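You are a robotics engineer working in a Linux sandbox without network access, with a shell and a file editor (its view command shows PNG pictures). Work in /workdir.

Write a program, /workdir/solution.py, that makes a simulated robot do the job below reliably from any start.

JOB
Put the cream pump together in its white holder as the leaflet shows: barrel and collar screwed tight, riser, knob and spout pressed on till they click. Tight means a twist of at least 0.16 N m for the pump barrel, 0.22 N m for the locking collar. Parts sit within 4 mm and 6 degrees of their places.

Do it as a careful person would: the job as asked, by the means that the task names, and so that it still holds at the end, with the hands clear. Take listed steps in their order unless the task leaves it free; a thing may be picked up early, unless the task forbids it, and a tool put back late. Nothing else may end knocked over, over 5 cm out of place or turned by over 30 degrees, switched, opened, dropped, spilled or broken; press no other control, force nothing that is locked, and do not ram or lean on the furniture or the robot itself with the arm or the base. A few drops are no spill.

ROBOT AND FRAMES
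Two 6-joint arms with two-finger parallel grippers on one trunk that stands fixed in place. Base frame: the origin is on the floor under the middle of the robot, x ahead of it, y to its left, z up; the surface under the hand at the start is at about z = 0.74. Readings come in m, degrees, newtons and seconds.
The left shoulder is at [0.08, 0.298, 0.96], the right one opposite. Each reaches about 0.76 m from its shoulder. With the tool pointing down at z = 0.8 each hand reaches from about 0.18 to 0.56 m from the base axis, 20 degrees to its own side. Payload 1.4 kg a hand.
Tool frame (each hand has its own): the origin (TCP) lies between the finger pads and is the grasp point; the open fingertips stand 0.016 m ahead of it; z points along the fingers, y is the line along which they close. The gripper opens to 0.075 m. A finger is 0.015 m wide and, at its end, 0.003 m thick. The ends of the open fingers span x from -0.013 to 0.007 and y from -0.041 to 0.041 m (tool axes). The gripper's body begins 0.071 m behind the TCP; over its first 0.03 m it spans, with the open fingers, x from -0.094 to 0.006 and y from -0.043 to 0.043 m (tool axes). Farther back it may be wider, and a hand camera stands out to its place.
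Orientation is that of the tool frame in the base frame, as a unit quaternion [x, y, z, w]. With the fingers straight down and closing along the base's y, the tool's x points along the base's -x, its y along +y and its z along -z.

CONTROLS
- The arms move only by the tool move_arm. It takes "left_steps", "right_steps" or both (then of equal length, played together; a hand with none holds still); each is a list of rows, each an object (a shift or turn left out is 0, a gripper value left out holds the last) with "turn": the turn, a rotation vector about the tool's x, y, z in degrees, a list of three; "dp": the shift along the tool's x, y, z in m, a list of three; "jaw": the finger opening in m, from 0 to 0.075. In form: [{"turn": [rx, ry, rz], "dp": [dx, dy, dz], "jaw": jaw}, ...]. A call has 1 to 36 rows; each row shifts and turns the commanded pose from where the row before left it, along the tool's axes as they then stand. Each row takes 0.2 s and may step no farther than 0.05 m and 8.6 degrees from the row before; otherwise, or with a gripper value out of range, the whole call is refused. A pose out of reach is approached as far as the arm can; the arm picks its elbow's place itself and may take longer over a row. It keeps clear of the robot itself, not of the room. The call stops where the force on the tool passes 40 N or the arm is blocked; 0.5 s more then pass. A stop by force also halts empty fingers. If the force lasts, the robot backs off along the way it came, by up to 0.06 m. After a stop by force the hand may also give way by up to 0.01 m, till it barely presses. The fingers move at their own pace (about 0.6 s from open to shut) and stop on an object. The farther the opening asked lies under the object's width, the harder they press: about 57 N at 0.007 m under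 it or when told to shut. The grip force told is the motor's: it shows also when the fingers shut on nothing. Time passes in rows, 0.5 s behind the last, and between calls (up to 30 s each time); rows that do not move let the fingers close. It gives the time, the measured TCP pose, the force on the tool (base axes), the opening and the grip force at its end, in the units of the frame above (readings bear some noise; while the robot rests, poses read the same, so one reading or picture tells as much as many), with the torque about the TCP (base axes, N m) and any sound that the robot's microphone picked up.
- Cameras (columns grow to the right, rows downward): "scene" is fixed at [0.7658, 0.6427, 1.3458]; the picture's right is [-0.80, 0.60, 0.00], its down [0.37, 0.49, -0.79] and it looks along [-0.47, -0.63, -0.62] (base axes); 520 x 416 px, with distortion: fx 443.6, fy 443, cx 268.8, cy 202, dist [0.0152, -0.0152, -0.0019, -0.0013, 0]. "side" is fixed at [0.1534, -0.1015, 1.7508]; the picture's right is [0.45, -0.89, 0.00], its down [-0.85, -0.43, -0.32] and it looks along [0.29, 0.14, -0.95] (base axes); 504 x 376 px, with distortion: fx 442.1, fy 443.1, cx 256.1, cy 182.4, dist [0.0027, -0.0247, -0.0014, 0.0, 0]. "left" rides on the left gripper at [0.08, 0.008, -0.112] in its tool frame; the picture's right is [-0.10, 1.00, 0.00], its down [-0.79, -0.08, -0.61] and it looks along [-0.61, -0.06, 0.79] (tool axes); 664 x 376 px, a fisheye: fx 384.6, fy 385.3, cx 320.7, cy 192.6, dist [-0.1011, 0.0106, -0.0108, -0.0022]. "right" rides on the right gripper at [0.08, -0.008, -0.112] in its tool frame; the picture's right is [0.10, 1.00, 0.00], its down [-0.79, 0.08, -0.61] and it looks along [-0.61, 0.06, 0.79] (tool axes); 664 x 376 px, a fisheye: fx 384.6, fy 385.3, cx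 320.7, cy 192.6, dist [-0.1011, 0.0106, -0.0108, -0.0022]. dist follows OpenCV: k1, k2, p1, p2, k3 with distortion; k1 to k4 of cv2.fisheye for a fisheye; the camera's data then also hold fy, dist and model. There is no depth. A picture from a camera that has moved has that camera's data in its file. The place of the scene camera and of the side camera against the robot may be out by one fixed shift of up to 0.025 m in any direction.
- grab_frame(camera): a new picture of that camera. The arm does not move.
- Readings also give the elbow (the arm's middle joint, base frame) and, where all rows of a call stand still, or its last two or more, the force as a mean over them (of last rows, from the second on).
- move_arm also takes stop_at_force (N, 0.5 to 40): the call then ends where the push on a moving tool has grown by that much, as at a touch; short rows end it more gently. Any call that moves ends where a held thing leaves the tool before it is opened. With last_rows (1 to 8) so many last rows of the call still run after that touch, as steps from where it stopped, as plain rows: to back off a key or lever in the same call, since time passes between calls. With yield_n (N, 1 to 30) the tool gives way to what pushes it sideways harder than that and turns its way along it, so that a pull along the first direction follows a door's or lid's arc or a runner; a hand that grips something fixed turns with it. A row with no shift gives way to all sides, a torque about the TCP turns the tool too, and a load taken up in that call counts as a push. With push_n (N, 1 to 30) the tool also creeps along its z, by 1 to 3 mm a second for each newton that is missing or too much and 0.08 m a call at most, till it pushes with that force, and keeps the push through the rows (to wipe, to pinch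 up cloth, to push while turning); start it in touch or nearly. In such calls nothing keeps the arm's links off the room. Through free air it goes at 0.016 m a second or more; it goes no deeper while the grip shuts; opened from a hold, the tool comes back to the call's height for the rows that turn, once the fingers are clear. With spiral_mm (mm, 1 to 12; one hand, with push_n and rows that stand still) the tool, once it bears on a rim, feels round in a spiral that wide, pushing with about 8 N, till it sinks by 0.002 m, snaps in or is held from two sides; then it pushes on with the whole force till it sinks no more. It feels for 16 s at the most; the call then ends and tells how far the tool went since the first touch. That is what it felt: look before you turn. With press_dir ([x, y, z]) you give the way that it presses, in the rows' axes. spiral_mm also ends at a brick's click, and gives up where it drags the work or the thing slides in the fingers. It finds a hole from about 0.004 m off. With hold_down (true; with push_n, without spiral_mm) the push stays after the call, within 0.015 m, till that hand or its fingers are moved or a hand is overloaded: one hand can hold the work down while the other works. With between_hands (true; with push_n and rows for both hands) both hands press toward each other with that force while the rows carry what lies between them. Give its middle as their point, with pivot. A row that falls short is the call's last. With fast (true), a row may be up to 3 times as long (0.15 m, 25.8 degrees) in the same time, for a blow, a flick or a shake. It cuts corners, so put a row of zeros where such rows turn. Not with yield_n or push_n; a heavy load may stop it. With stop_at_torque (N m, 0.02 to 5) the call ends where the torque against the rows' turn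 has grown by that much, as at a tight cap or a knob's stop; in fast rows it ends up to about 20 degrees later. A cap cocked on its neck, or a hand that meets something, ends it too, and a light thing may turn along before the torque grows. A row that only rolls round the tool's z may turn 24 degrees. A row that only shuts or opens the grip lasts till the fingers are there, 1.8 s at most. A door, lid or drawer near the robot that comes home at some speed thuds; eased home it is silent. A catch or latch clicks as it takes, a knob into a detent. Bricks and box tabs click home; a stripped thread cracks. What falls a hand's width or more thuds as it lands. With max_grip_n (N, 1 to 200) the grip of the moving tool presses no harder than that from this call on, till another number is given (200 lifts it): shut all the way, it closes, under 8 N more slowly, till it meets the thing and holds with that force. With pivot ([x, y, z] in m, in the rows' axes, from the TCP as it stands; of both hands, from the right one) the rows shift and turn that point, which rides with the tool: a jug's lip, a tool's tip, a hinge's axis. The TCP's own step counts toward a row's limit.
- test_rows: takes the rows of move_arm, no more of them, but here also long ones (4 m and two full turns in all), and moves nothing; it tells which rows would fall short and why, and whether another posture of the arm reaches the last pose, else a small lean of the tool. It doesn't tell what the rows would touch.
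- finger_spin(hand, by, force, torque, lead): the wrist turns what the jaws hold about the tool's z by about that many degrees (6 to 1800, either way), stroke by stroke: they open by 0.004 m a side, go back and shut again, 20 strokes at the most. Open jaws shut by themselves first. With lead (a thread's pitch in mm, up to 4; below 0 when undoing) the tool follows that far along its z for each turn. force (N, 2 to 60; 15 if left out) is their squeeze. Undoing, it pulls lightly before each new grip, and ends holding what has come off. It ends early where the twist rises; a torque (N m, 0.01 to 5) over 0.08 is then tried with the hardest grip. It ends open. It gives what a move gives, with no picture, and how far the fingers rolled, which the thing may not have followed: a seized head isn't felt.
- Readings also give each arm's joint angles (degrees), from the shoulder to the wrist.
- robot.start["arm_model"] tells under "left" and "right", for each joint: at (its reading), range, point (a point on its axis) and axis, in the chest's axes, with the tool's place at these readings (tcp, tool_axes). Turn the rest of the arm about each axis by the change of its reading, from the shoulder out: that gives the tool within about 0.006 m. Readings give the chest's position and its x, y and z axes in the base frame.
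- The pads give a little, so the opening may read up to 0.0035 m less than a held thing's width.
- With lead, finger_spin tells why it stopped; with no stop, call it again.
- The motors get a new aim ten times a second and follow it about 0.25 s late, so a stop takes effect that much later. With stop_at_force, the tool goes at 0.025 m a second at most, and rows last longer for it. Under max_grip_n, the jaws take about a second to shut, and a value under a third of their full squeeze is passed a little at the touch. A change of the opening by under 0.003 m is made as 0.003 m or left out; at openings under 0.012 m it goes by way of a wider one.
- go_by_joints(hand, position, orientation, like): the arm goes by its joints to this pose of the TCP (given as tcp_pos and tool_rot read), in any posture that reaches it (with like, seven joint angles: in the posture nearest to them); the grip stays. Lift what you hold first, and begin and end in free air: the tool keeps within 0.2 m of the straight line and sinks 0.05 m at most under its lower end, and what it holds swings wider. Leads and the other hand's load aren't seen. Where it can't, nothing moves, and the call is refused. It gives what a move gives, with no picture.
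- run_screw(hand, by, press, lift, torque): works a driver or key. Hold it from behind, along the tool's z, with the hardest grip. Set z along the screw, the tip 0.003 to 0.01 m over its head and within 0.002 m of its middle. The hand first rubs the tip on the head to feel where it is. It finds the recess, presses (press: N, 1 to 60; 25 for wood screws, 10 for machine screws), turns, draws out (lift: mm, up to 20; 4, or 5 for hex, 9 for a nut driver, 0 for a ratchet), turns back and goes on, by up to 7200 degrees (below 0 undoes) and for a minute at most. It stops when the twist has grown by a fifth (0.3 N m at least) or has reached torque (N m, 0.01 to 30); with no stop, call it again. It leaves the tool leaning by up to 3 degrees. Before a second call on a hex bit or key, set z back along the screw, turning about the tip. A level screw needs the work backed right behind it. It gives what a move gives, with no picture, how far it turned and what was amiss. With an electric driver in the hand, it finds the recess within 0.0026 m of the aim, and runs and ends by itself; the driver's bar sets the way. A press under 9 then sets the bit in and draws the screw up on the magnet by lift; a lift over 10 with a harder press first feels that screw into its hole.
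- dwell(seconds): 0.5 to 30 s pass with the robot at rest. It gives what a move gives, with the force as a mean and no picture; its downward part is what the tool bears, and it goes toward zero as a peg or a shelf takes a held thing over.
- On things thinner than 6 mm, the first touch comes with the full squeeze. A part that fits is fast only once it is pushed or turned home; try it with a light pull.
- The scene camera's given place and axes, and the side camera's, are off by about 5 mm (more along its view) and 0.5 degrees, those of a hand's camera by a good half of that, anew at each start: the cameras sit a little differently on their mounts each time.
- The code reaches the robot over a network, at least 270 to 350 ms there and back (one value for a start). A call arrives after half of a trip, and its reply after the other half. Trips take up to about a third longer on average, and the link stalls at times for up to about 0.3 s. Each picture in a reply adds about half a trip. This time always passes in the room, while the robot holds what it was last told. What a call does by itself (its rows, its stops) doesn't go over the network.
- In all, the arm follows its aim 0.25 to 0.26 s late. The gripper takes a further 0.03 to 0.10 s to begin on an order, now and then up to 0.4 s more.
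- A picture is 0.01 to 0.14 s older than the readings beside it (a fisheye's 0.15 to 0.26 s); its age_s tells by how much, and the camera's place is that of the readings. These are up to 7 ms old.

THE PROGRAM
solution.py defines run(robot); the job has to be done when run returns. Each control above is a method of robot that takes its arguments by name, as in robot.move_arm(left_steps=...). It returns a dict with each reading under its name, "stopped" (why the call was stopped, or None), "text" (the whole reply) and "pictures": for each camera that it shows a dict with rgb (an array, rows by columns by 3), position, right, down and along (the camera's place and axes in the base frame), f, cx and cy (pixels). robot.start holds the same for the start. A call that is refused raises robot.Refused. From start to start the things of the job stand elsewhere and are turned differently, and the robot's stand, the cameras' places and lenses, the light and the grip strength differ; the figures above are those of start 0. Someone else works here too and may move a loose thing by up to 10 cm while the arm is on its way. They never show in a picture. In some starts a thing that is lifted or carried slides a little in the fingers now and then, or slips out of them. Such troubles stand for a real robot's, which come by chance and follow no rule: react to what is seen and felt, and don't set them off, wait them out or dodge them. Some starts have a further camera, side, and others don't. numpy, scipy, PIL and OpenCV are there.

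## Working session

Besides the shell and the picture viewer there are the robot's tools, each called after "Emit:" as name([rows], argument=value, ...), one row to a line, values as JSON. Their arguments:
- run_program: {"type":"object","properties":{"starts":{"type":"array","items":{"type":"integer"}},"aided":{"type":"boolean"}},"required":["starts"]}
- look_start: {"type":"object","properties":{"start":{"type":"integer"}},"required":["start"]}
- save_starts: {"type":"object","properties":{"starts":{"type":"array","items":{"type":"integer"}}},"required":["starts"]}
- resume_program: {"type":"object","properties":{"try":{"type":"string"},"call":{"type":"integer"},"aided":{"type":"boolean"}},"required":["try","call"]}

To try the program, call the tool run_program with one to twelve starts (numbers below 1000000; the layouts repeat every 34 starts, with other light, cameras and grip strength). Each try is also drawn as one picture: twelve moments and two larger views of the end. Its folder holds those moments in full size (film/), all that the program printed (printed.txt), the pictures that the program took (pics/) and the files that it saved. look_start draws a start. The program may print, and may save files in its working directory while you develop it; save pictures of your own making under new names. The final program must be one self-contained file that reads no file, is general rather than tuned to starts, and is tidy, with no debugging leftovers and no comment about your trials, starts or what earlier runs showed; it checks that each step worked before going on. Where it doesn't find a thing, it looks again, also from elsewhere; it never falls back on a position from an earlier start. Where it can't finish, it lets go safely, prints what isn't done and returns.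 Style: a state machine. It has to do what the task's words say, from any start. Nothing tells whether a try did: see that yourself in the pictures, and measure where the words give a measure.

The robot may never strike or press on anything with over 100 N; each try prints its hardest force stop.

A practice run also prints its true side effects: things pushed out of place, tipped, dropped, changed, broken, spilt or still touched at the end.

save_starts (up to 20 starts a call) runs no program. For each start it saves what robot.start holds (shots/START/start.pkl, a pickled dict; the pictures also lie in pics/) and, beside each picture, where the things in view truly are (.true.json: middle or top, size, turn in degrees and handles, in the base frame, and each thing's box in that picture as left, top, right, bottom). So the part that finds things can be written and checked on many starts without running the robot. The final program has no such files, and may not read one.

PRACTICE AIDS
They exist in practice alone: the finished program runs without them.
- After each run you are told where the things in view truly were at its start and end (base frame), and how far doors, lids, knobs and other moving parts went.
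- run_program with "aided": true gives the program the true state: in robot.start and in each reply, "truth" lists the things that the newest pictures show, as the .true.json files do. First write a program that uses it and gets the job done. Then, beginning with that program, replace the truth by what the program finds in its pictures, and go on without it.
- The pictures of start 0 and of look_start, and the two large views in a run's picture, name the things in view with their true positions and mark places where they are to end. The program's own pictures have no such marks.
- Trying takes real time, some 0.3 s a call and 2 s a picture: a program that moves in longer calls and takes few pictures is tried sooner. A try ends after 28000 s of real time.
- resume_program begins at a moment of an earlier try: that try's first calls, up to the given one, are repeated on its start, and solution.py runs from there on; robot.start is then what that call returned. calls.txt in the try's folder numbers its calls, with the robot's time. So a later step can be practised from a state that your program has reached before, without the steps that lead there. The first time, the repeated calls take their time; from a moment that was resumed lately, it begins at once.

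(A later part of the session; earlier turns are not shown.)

View /workdir/tmp/a.png

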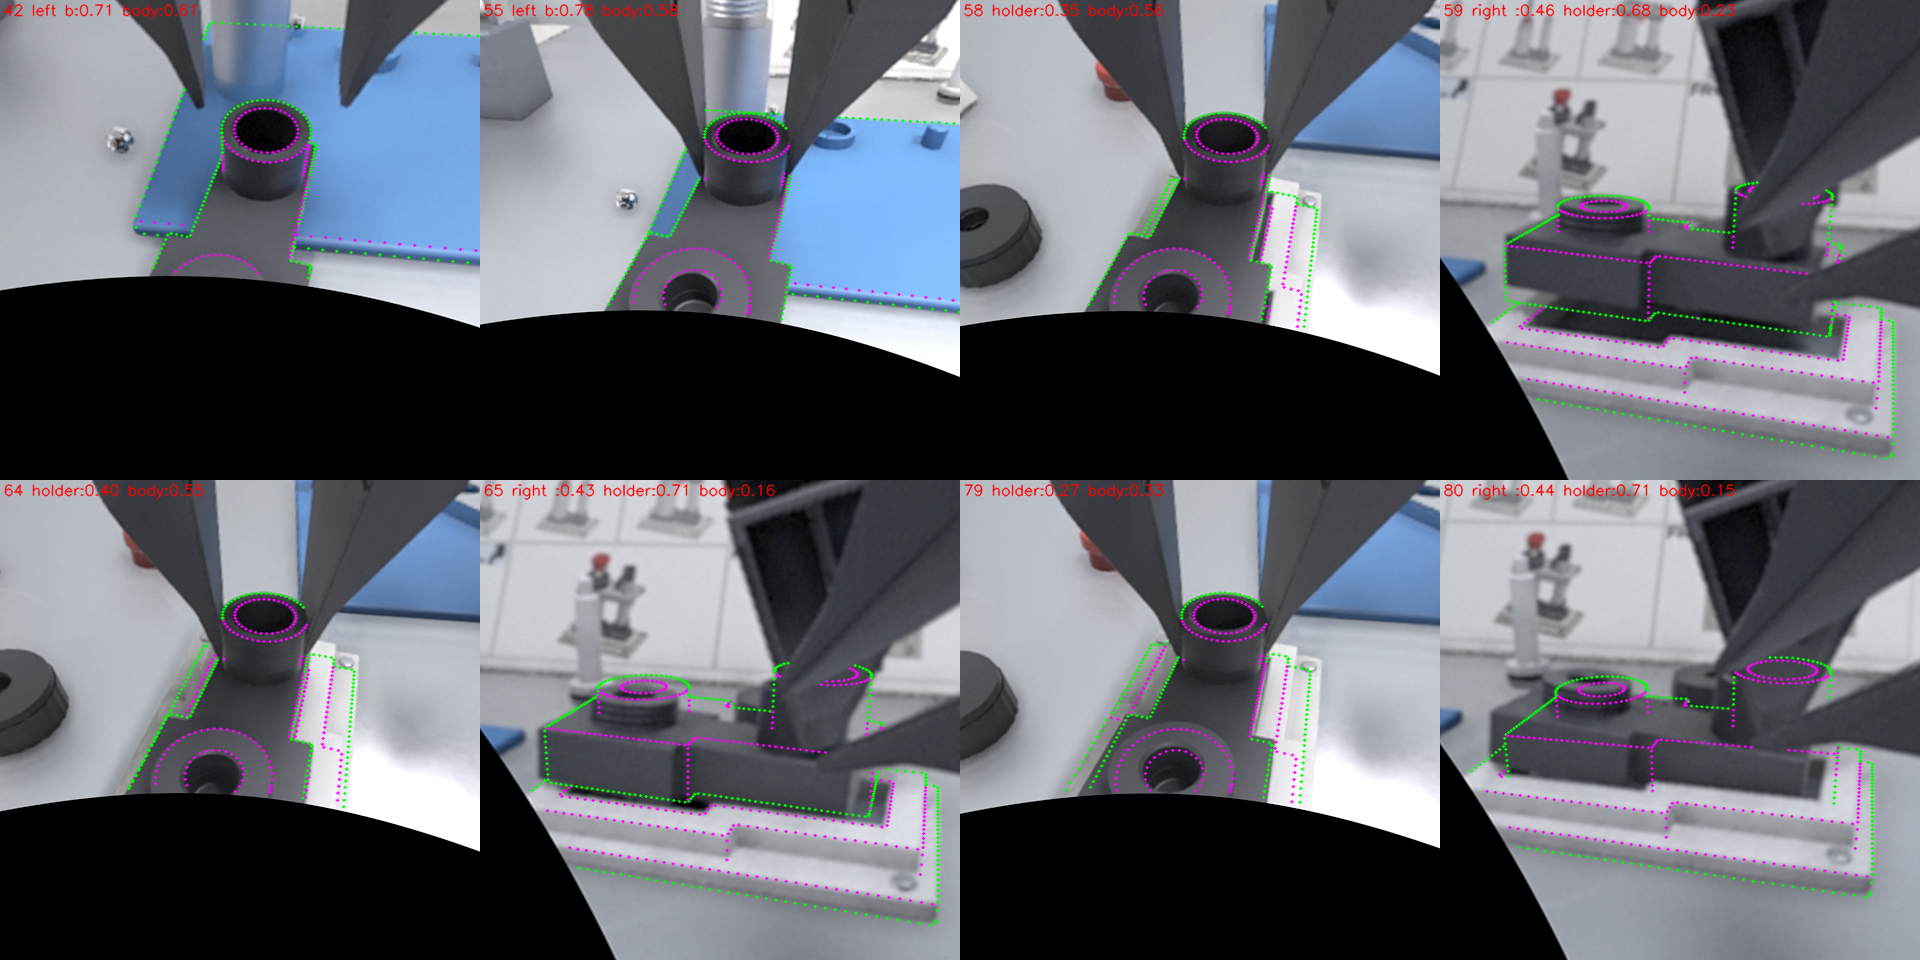

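```bash
cd /workdir && ls && wc -l src/*.py dev/*.py && cat build.sh
```

```text
build.sh
dev
kin.py
pics
runs
shots
solution.py
src
start0
tmp
truth.py
up.py
   104 src/00_head.py
   205 src/10_shapes.py
    55 src/15_models.py
   119 src/20_camera.py
    51 src/25_fit.py
   163 src/30_belief.py
    81 src/35_hand.py
    68 src/38_terrain.py
    59 src/40_world.py
   138 src/50_arm.py
   120 src/55_grasp.py
   101 src/70_cell.py
    99 dev/base.py
    54 dev/cal1.py
    40 dev/cal2.py
    21 dev/calm.py
    22 dev/e1.py
    32 dev/e2.py
    27 dev/e3.py
    27 dev/fake.py
    30 dev/hooks.py
    34 dev/lib.py
    31 dev/refine.py
     4 dev/show.py
    24 dev/t1.py
    18 dev/t10.py
    14 dev/t11.py
    23 dev/t12.py
    19 dev/t2.py
    10 dev/t3.py
    21 dev/t4.py
    36 dev/t5.py
    13 dev/t6.py
    28 dev/t7.py
     8 dev/t8.py
    31 dev/t9.py
    25 dev/util.py
    17 dev/v1.py
    24 dev/view.py
    21 dev/x1.py
    59 dev/xbase.py
  2076 total
#!/bin/sh
# ./build.sh -> final ; ./build.sh dev/x.py -> with hooks and that run()
cd /workdir
if [ -z "$1" ]; then cat src/*.py > solution.py; else cat src/*.py dev/hooks.py "$@" > solution.py; fi
python -c "import solution" && wc -l solution.py
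```

```bash
cd /workdir && cat src/00_head.py src/10_shapes.py src/15_models.py src/20_camera.py
```

```text
"""Assembles the cream pump in its holder.

The hand cameras find the parts by matching the edges of their known shapes. One Kalman filter
holds the poses of all things together with the errors of the arms and of the camera mounts. A
state machine takes the parts in the leaflet's order, and checks each one before it goes on.
"""
import itertools
from dataclasses import dataclass
from functools import lru_cache

import cv2
import numpy as np
from scipy.spatial import ConvexHull
from scipy.spatial.transform import Rotation

MM = 0.001
DEG = np.pi / 180
TABLE = 0.74
EX, EY, EZ = np.eye(3)


# ---------------------------------------------------------------------------------------------
# Poses are 4 x 4 matrices. A twist is a small turn (3) and a shift (3) in a pose's own axes.
# ---------------------------------------------------------------------------------------------

def pose(turn=None, shift=None):
    result = np.eye(4)
    if turn is not None:
        result[:3, :3] = turn
    if shift is not None:
        result[:3, 3] = shift
    return result


def shifted(x=0.0, y=0.0, z=0.0):
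    return pose(shift=(x, y, z))


def turned(axis, angle):
    return pose(cv2.Rodrigues(np.asarray(axis, float) * angle)[0])


def inverse(frame):
    return pose(frame[:3, :3].T, -frame[:3, :3].T @ frame[:3, 3])


def carry(frame, points):
    return np.asarray(points, float) @ frame[:3, :3].T + frame[:3, 3]


def carry_all(frames, points):
    return points @ frames[:, :3, :3].transpose(0, 2, 1) + frames[:, None, :3, 3]


def from_twist(twist):
    return pose(cv2.Rodrigues(np.array(twist[:3], float))[0], twist[3:])


def to_twist(frame):
    return np.r_[Rotation.from_matrix(frame[:3, :3]).as_rotvec(), frame[:3, 3]]


def adjoint(frame):
    """Takes a twist in the axes of `frame` to the axes that `frame` is given in."""
    result = np.zeros((6, 6))
    result[:3, :3] = result[3:, 3:] = frame[:3, :3]
    result[3:, :3] = np.cross(frame[:3, 3], frame[:3, :3].T).T
    return result


def length(vectors):
    return np.sqrt((np.asarray(vectors) ** 2).sum(-1))


def unit(vectors):
    return vectors / (length(vectors)[..., None] + 1e-12)


def angle_between(a, b):
    return np.arctan2(length(np.cross(a, b)), np.dot(a, b))


def swing(a, b):
    """The shortest turn that takes direction a to direction b."""
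    return turned(unit(np.cross(a, b)), angle_between(a, b))


def heading(vector):
    return np.arctan2(vector[1], vector[0])


def wrapped(angle):
    return (angle + np.pi) % (2 * np.pi) - np.pi


def blend(start, end, share):
    return start @ from_twist(to_twist(inverse(start) @ end) * share)


def about(point, turn):
    """A turn about a point of the base frame."""
    return shifted(*point) @ turn @ shifted(*-np.asarray(point))


# ---------------------------------------------------------------------------------------------
# Shapes: convex solids less cuts, dimensioned in millimetres.
# ---------------------------------------------------------------------------------------------

def along_line(start, end, step):
    count = max(1, round(length(end - start) / step))
    return start + (np.arange(count)[:, None] + 0.5) / count * (end - start)


def round_about(radius, step):
    count = max(12, round(2 * np.pi * radius / step))
    angles = (np.arange(count) + 0.5) / count * 2 * np.pi
    return np.c_[np.cos(angles), np.sin(angles), np.zeros(count)]


class Hull:
    """The convex solid between two quadrilaterals with matching corners."""

    def __init__(self, lower, upper):
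        lower, upper = np.array(lower, float) * MM, np.array(upper, float) * MM
        self.corners = np.vstack([lower, upper])
        self.planes = np.unique(ConvexHull(self.corners).equations.round(8), axis=0)
        self.lines = [*zip(lower, np.roll(lower, 1, 0)), *zip(upper, np.roll(upper, 1, 0)),
                      *zip(lower, upper)]

    def distance(self, points):
        return (points @ self.planes[:, :3].T + self.planes[:, 3]).max(-1)

    def crossing(self, eye, rays):
        """How far along each ray it enters and leaves the solid."""
        rate = rays @ self.planes[:, :3].T + 1e-12
        reach = -(self.planes[:, :3] @ eye + self.planes[:, 3]) / rate
        return np.where(rate < 0, reach, -np.inf).max(1), np.where(rate > 0, reach, np.inf).min(1)

    def edges(self, step):
        """Points on the sharp edges, with the direction of the edge."""
        runs = [(along_line(a, b, step), unit(b - a)) for a, b in self.lines]
        return np.vstack([np.c_[points, np.tile(way, (len(points), 1))] for points, way in runs])

    def limbs(self, eye, step):
        """Points where a curved face turns away from the eye, with direction and normal."""
        return np.empty((0, 9))

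    def skin(self, step):
        grid = self.corners[[0, 1, 3, 2, 4, 5, 7, 6]].reshape(2, 2, 2, 3)
        for axis in range(3):
            start, end = np.split(grid, 2, axis)
            count = 2 + int(length(end - start).max() / step)
            grid = np.concatenate(np.linspace(start, end, count), axis)
        outside = np.ones(grid.shape[:3], bool)
        outside[1:-1, 1:-1, 1:-1] = False
        return grid[outside]


class Cylinder:
    def __init__(self, diameter, start, end):
        start, end = np.array(start, float) * MM, np.array(end, float) * MM
        self.radius, self.height = diameter * MM / 2, length(end - start)
        self.frame = pose(shift=start) @ swing(EZ, unit(end - start))
        self.back = inverse(self.frame)

    def distance(self, points):
        local = carry(self.back, points)
        out = length(local[..., :2]) - self.radius
        beyond = abs(local[..., 2] - self.height / 2) - self.height / 2
        return np.where((out > 0) & (beyond > 0), np.hypot(out, beyond), np.maximum(out, beyond))

    def crossing(self, eye, rays):
        eye, rays = carry(self.back, eye), rays @ self.frame[:3, :3] + 1e-12
        spread = (rays[:, :2] ** 2).sum(1)
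        middle = -(rays[:, :2] @ eye[:2]) / spread
        half = np.sqrt(np.maximum(middle ** 2 - (eye[:2] @ eye[:2] - self.radius ** 2) / spread, 0))
        ends = (np.array([[0], [self.height]]) - eye[2]) / rays[:, 2]
        return np.maximum(middle - half, ends.min(0)), np.minimum(middle + half, ends.max(0))

    def edges(self, step):
        ring = round_about(self.radius, step)
        ways = np.cross(EZ, ring) @ self.frame[:3, :3].T
        return np.vstack([np.c_[carry(self.frame, ring * self.radius + EZ * z), ways]
                          for z in (0, self.height)])

    def limbs(self, eye, step):
        eye = carry(self.back, eye)
        if length(eye[:2]) <= self.radius:
            return np.empty((0, 9))
        angles = heading(eye) + np.arccos(self.radius / length(eye[:2])) * np.array([-1, 1])
        axis = along_line(0 * EZ, EZ * self.height, step)
        normals = np.repeat(np.c_[np.cos(angles), np.sin(angles), [0, 0]], len(axis), 0)
        points = carry(self.frame, np.tile(axis, (2, 1)) + normals * self.radius)
        return np.c_[points, np.tile(self.frame[:3, 2], (len(points), 1)),
                     normals @ self.frame[:3, :3].T]

    def skin(self, step):
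        ring = round_about(self.radius, step) * self.radius
        levels = np.linspace(0, self.height, 2 + int(self.height / step))
        return carry(self.frame, np.vstack([ring + EZ * z for z in levels]))


class Sphere:
    def __init__(self, diameter, height):
        self.radius, self.centre = diameter * MM / 2, EZ * height * MM

    def distance(self, points):
        return length(points - self.centre) - self.radius

    def crossing(self, eye, rays):
        eye, spread = eye - self.centre, (rays ** 2).sum(1)
        middle = -(rays @ eye) / spread
        half = np.sqrt(np.maximum(middle ** 2 - (eye @ eye - self.radius ** 2) / spread, 0))
        return middle - half, middle + half

    def edges(self, step):
        return np.empty((0, 6))

    def limbs(self, eye, step):
        toward = unit(eye - self.centre)
        ring = carry(swing(EZ, toward), round_about(self.radius, step))
        normals = unit(ring + toward * self.radius / length(eye - self.centre))
        return np.c_[self.centre + normals * self.radius, np.cross(toward, ring), normals]

    def skin(self, step):
        return self.centre + self.radius * np.vstack([round_about(self.radius, step), EZ, -EZ])


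def rectangle(x0, x1, y0, y1, z):
    return [(x0, y0, z), (x1, y0, z), (x1, y1, z), (x0, y1, z)]


def box(x0, x1, y0, y1, z0, z1):
    return Hull(rectangle(x0, x1, y0, y1, z0), rectangle(x0, x1, y0, y1, z1))


def post(diameter, z0, z1, x=0.0, y=0.0):
    return Cylinder(diameter, (x, y, z0), (x, y, z1))


@dataclass
class Outline:
    """Edge points as one eye sees them, in the shape's own axes."""
    points: np.ndarray
    ways: np.ndarray        # along the edge
    normals: np.ndarray     # out of the shape
    outer: np.ndarray       # true where the background lies on the other side

    def __getitem__(self, keep):
        return Outline(self.points[keep], self.ways[keep], self.normals[keep], self.outer[keep])

    def __len__(self):
        return len(self.points)


class Shape:
    """`tone` tells how the shape stands out from its background. Cuts must not overlap."""

    def __init__(self, tone, solids, cuts=(), marks=(), step=2):
        self.tone, self.solids, self.cuts, self.step = tone, list(solids), list(cuts), step * MM
        self.skin = np.vstack([solid.skin(3 * self.step) for solid in self.solids])
        self.centre = (self.skin.min(0) + self.skin.max(0)) / 2
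        self.radius = length(self.skin - self.centre).max()
        self.creases = np.vstack([self.convex_edges(), *map(self.painted, marks)])

    def distance(self, points):
        result = np.min([solid.distance(points) for solid in self.solids], axis=0)
        for cut in self.cuts:
            result = np.maximum(result, -cut.distance(points))
        return result

    def convex_edges(self):
        """Those edges of the solids and cuts that have air on three sides in the whole."""
        edges = np.vstack([piece.edges(self.step) for piece in self.solids + self.cuts])
        across = unit(np.cross(edges[:, 3:], (0.3, 0.5, 0.8)))
        ring = round_about(1, 0.2)
        around = (ring[:, 0, None, None] * across
                  + ring[:, 1, None, None] * np.cross(edges[:, 3:], across))
        inside = self.distance(edges[:, :3] + 0.2 * MM * around) < 0
        normals = -unit((around * inside[..., None]).sum(0))
        return np.c_[edges, normals][(inside.mean(0) > 0.1) & (inside.mean(0) < 0.4)]

    def painted(self, band):
        """The borders of a band of another colour round a post."""
        edges = band.edges(self.step)
        outward = unit(np.cross(edges[:, 3:], EZ))
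        return np.c_[edges, unit(outward + 0.5 * unit(edges[:, 2:3] - edges[:, 2].mean()) * EZ)]

    def thickness(self, eye, rays, near, far):
        """How much of the shape each ray passes through between `near` and `far`."""
        total = np.zeros(len(rays))
        holes = [cut.crossing(eye, rays) for cut in self.cuts]
        for solid in self.solids:
            enter, leave = solid.crossing(eye, rays)
            enter, leave = np.maximum(enter, near), np.minimum(leave, far)
            total += np.maximum(leave - enter, 0)
            for start, end in holes:
                total -= np.maximum(np.minimum(leave, end) - np.maximum(enter, start), 0)
        return total * length(rays)

    def outline(self, eye):
        rows = np.vstack([self.creases] + [solid.limbs(eye, self.step) for solid in self.solids])
        points, ways, normals = rows[:, :3], rows[:, 3:6], rows[:, 6:]
        rays = points + 0.2 * MM * normals - eye
        seen = self.thickness(eye, rays, 0, 1) < 0.02 * MM
        outer = self.thickness(eye, rays, 1, 9) < 0.02 * MM
        return Outline(points, ways, normals, outer)[seen]


# The parts stand on z = 0. Holder, body and cover have x toward the riser's end.
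BARREL_X, RISER_X = -29.0, 35.0

HOLDER = Shape("plain", [box(-72, 72, -42.6, 42.6, -7, 0), box(-66.8, 8.8, -38.3, 38.3, 0, 10),
                         box(8.8, 66.8, -30.2, 30.2, 0, 10)],
               [box(-55.6, -2.4, -26.7, 26.7, 0, 10), box(-2.4, 55.6, -18.7, 18.7, 0, 10)], step=3)
BODY = Shape("dark", [box(-55, -3.2, -25.9, 25.9, 0, 20.2), box(-3.2, 55, -18, 18, 0, 20.2),
                      post(32.6, 20.2, 30.4, BARREL_X), post(31.8, 20.2, 41.5, RISER_X)],
             [post(16.3, 16, 30.4, BARREL_X), post(22.7, 22, 41.5, RISER_X)])
BALL = Shape("chrome", [Sphere(14, 7)], step=1.2)
BARREL = Shape("plain", [post(41.2, 0, 85.4), post(34.1, 85.4, 101)],
               [post(34, 0, 12), post(29.5, 12, 101)])
RISER = Shape("plain", [post(22, 0, 108.6), post(15.9, 108.6, 121.2)], [post(9.3, 0, 121.2)])
SPRING = Shape("coil", [post(24, 0, 55)])
PLUNGER = Shape("plain", [post(25.6, 0, 13.6), post(13.9, 13.6, 64.8), post(8, 64.8, 75)],
                marks=[post(25.6, 4.7, 8.8)])
COVER = Shape("plain", [box(-59, 61, -28.1, 28.1, 10.6, 12.8), box(-59, 61, -28.1, -25.6, 0, 10.6),
                        box(-59, 61, 25.6, 28.1, 0, 10.6)],
              [post(34.9, 10.6, 12.8, BARREL_X), post(23.9, 10.6, 12.8, RISER_X)])
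COLLAR = Shape("dark", [post(49.5, 0, 20.4)], [post(35, 0, 16.5), post(15.4, 16.5, 20.4)])
KNOB = Shape("red", [post(28.6, 0, 14.8), post(35.5, 14.8, 22.8)])
SPOUT = Shape("dark", [post(24.4, 0, 27.4), Cylinder(10.3, (0, 0, 22), (0, -52.6, 22)),
                       Cylinder(10.3, (0, -50.6, 22), (0, -56, 15.4)), post(10.3, 7.6, 17.4, 0, -56)])

PLATE = box(-120, 120, -100, 100, -8, 0)
BOARD = Shape("blue", [PLATE], step=6)
LEFT_RESTS = Shape("plain", [post(14, 0, 16, 65, 57), post(37, 0, 8, -10, 57),
                             post(14, 0, 8, -85, 57), post(14, 0, 8, -85, 17)],
                   [post(28, 0, 8, -10, 57)])
RIGHT_RESTS = Shape("plain", [post(31, 0, 20, 0, 50), post(22, 0, 16, 75, 75),
                              box(65, 85, 35, 41, 0, 31)])
LEAFLET = Shape("plain", [Hull(rectangle(-210, 210, -96, 96, 0), rectangle(-210, 210, -2, 2, 265))],
                step=12)
# The robot's chest, and the work of others on either side.
SURROUNDINGS = Shape("dark", [box(0, 170, -440, 440, 850, 895), post(100, 895, 1300),
                              box(200, 900, 560, 750, 740, 860), box(200, 900, -750, -660, 740, 860)],
                     step=50)


def finger(side, opening=0.0):
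    """The solids of one finger in the tool's axes."""
    levels = [(-6.1, 5.9, 0, 2.75, 16), (-28.7, 5.5, 0.7, 7.6, -9.8), (-39.1, 5.3, 1.6, 12.3, -21),
              (-57.4, 6, 3.2, 17.1, -34), (-95, 6.7, 3.2, 22.2, -48.5), (-95, 7.4, 4, 24.9, -62)]
    faces = [rectangle(x0, x1, side * (y0 + opening / 2), side * (y1 + opening / 2), z)
             for x0, x1, y0, y1, z in levels]
    return [Hull(a, b) for a, b in zip(faces, faces[1:])]


FINGERS = {side: Shape("dark", finger(side), step=3) for side in (-1, 1)}
FINGERTIPS = {side: finger(side)[0].skin(3.5 * MM) for side in (-1, 1)}
PALM = Shape("dark", [box(-96, 8, -56, 56, -88, -60), post(62, -200, -88, -44)], step=6)
CAMERA = Shape("dark", [box(-14, 70, -10, 10, -126, -112), box(64, 98, -20, 20, -132, -98)], step=4)
LINKS = {1: Shape("plain", [post(90, 70, 290)], step=15),
         2: Shape("plain", [Cylinder(90, (-30, 0, 0), (-60, 0, 245))], step=12),
         3: Shape("dark", [box(-92, 34, -36, 36, -34, 106)], step=8)}
# ---------------------------------------------------------------------------------------------
# Pictures, and the fit of a shape's outline to them.
# ---------------------------------------------------------------------------------------------

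class Picture:
    """A fisheye picture with the joint angles and the opening at which it was taken."""

    def __init__(self, data, joints, gap):
        self.rgb, self.joints, self.gap = np.asarray(data["rgb"]), joints, gap
        self.focal = np.array([data["f"], data["fy"]])
        self.centre = np.array([data["cx"], data["cy"]])
        self.lens = np.r_[np.asarray(data["dist"])[::-1], 1]
        self.size = np.array(self.rgb.shape[1::-1])

    @property
    @lru_cache(maxsize=4)
    def slopes(self):
        """The colour gradients along the columns and rows, and the size of their grain."""
        smooth = cv2.GaussianBlur(self.rgb.astype(np.float32), (0, 0), 0.8)
        slopes = [cv2.Scharr(smooth, -1, dx, 1 - dx, scale=1 / 32) for dx in (1, 0)]
        unclipped = (smooth.max(2) < 245) & (smooth.max(2) > 50)
        return *slopes, float(np.median(abs(slopes[0][unclipped])))

    def project(self, points):
        off_axis = length(points[..., :2]) + 1e-12
        angle = np.arctan2(off_axis, points[..., 2])
        radius = angle * np.polyval(self.lens, np.minimum(angle, 1.1) ** 2)
        return points[..., :2] * (radius / off_axis)[..., None] * self.focal + self.centre

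    def ray(self, pixels):
        flat = (np.asarray(pixels, float) - self.centre) / self.focal
        angle = radius = length(flat)
        for _ in range(10):
            angle = radius / np.polyval(self.lens, np.minimum(angle, 1.1) ** 2)
        return np.concatenate([unit(flat) * np.sin(angle)[..., None], np.cos(angle)[..., None]], -1)

    def shows(self, pixels, margin=3):
        within = ((pixels > margin) & (pixels < self.size - 1 - margin)).all(-1)
        return within & (length((pixels - self.centre) / self.focal) < 0.85)


def sample(image, pixels):
    flat = pixels.reshape(len(pixels), -1, 2).astype(np.float32)
    values = cv2.remap(image, flat, None, cv2.INTER_LINEAR, borderMode=cv2.BORDER_REPLICATE)
    return values.reshape(pixels.shape[:-1] + image.shape[2:])


# The change of colour on leaving a shape of that tone.
LEAVING = {"dark": (0.33, 0.33, 0.33), "blue": (0.7, 0, -0.7), "red": (-0.8, 0.4, 0.4)}


class Trace:
    """An outline laid over a picture, with the likeliest edges across each of its points."""
    CHOICES = 4

    def __init__(self, picture, shape, outline, relative):
        self.picture, self.shape, self.outline = picture, shape, outline
        points = carry(relative, outline.points)
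        self.pixels = picture.project(points)
        moves = np.stack([picture.project(points + 1e-4 * axis) - self.pixels
                          for axis in relative[:3, :3].T], 1) / 1e-4
        self.stride = np.einsum("nkp,nk->np", moves, outline.ways) * shape.step
        across = unit(self.stride[:, ::-1] * (1, -1))
        outward = np.einsum("nkp,nk,np->n", moves, outline.normals, across)
        self.across = across * np.where(outward < 0, -1, 1)[:, None]
        rate = np.einsum("nkp,np->nk", moves, self.across)
        self.jacobian = np.c_[np.cross(outline.points, rate), rate]
        self.weights = np.minimum(length(self.stride) / 8, 1)
        if shape.tone in LEAVING:
            self.weights *= np.where(outline.outer, 1, 0.4)

    def contrast(self, offsets):
        """The strength of an edge of the expected kind at these offsets across each point."""
        along_x, along_y, grain = self.picture.slopes
        coiled = self.shape.tone == "coil"
        spread = np.linspace(-1.7, 1.7, 9) if coiled else np.array([-0.4, 0, 0.4])
        pixels = (self.pixels[:, None, None] + self.across[:, None, None] * offsets[:, None]
                  + self.stride[:, None, None] * spread[:, None, None])
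        gx, gy = sample(along_x, pixels), sample(along_y, pixels)
        nx, ny = self.across.T[..., None, None, None]
        normal, sideways = (gx * nx + gy * ny).mean(1), gy * nx - gx * ny
        strength = length(normal) / 3 ** 0.5
        if coiled:
            busy = np.sqrt(abs(sideways.mean(-1)).mean(1) + grain)
            straight = abs(self.outline.ways[:, 2:]) > 0.5
            return np.where(straight, -14 * np.gradient(busy, offsets, axis=1), strength)
        if self.shape.tone in LEAVING:
            strength = np.where(self.outline.outer[:, None], normal @ LEAVING[self.shape.tone],
                                strength)
        return strength - 0.7 * length(sideways.mean(1)) / 3 ** 0.5

    def search(self, reach):
        offsets = np.arange(-reach - 1.5, reach + 1.6, 0.5)
        contrast = np.maximum(self.contrast(offsets), 0)
        before, here, after = contrast[:, :-2], contrast[:, 1:-1], contrast[:, 2:]
        peaks = np.where((here > before) & (here >= after), here, 0)
        places = offsets[1:-1] + 0.25 * (before - after) / np.minimum(before - 2 * here + after, -1e-6)
        faint = 0.8 + 2 * self.picture.slopes[2]
        merit = peaks ** 2 / (peaks ** 2 + faint ** 2) * (0.6 + 0.4 * peaks / (peaks + 4 * faint))
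        best = np.argsort(-merit, 1)[:, :self.CHOICES]
        self.merits = np.take_along_axis(merit, best, 1)
        self.offsets = np.where(self.merits > 0, np.take_along_axis(places, best, 1), 0)

    def affinity(self, twists, blur):
        misses = self.offsets - (twists @ self.jacobian.T)[..., None]
        return self.merits * np.exp(-0.5 * (misses / blur) ** 2)

    def pull(self, twists, blur):
        """The normal equations that draw each of these twists toward the edges near it."""
        share = self.affinity(twists, blur) ** 2
        share *= self.weights[:, None] / (share.sum(-1, keepdims=True) + 0.05) / blur ** 2
        return ((self.jacobian.T * share.sum(-1)[:, None]) @ self.jacobian,
                (share * self.offsets).sum(-1) @ self.jacobian)

    def support(self, twists, blur=1.2):
        """The weight of the points that lie on an edge."""
        return self.affinity(twists, blur).max(-1) @ self.weights
```

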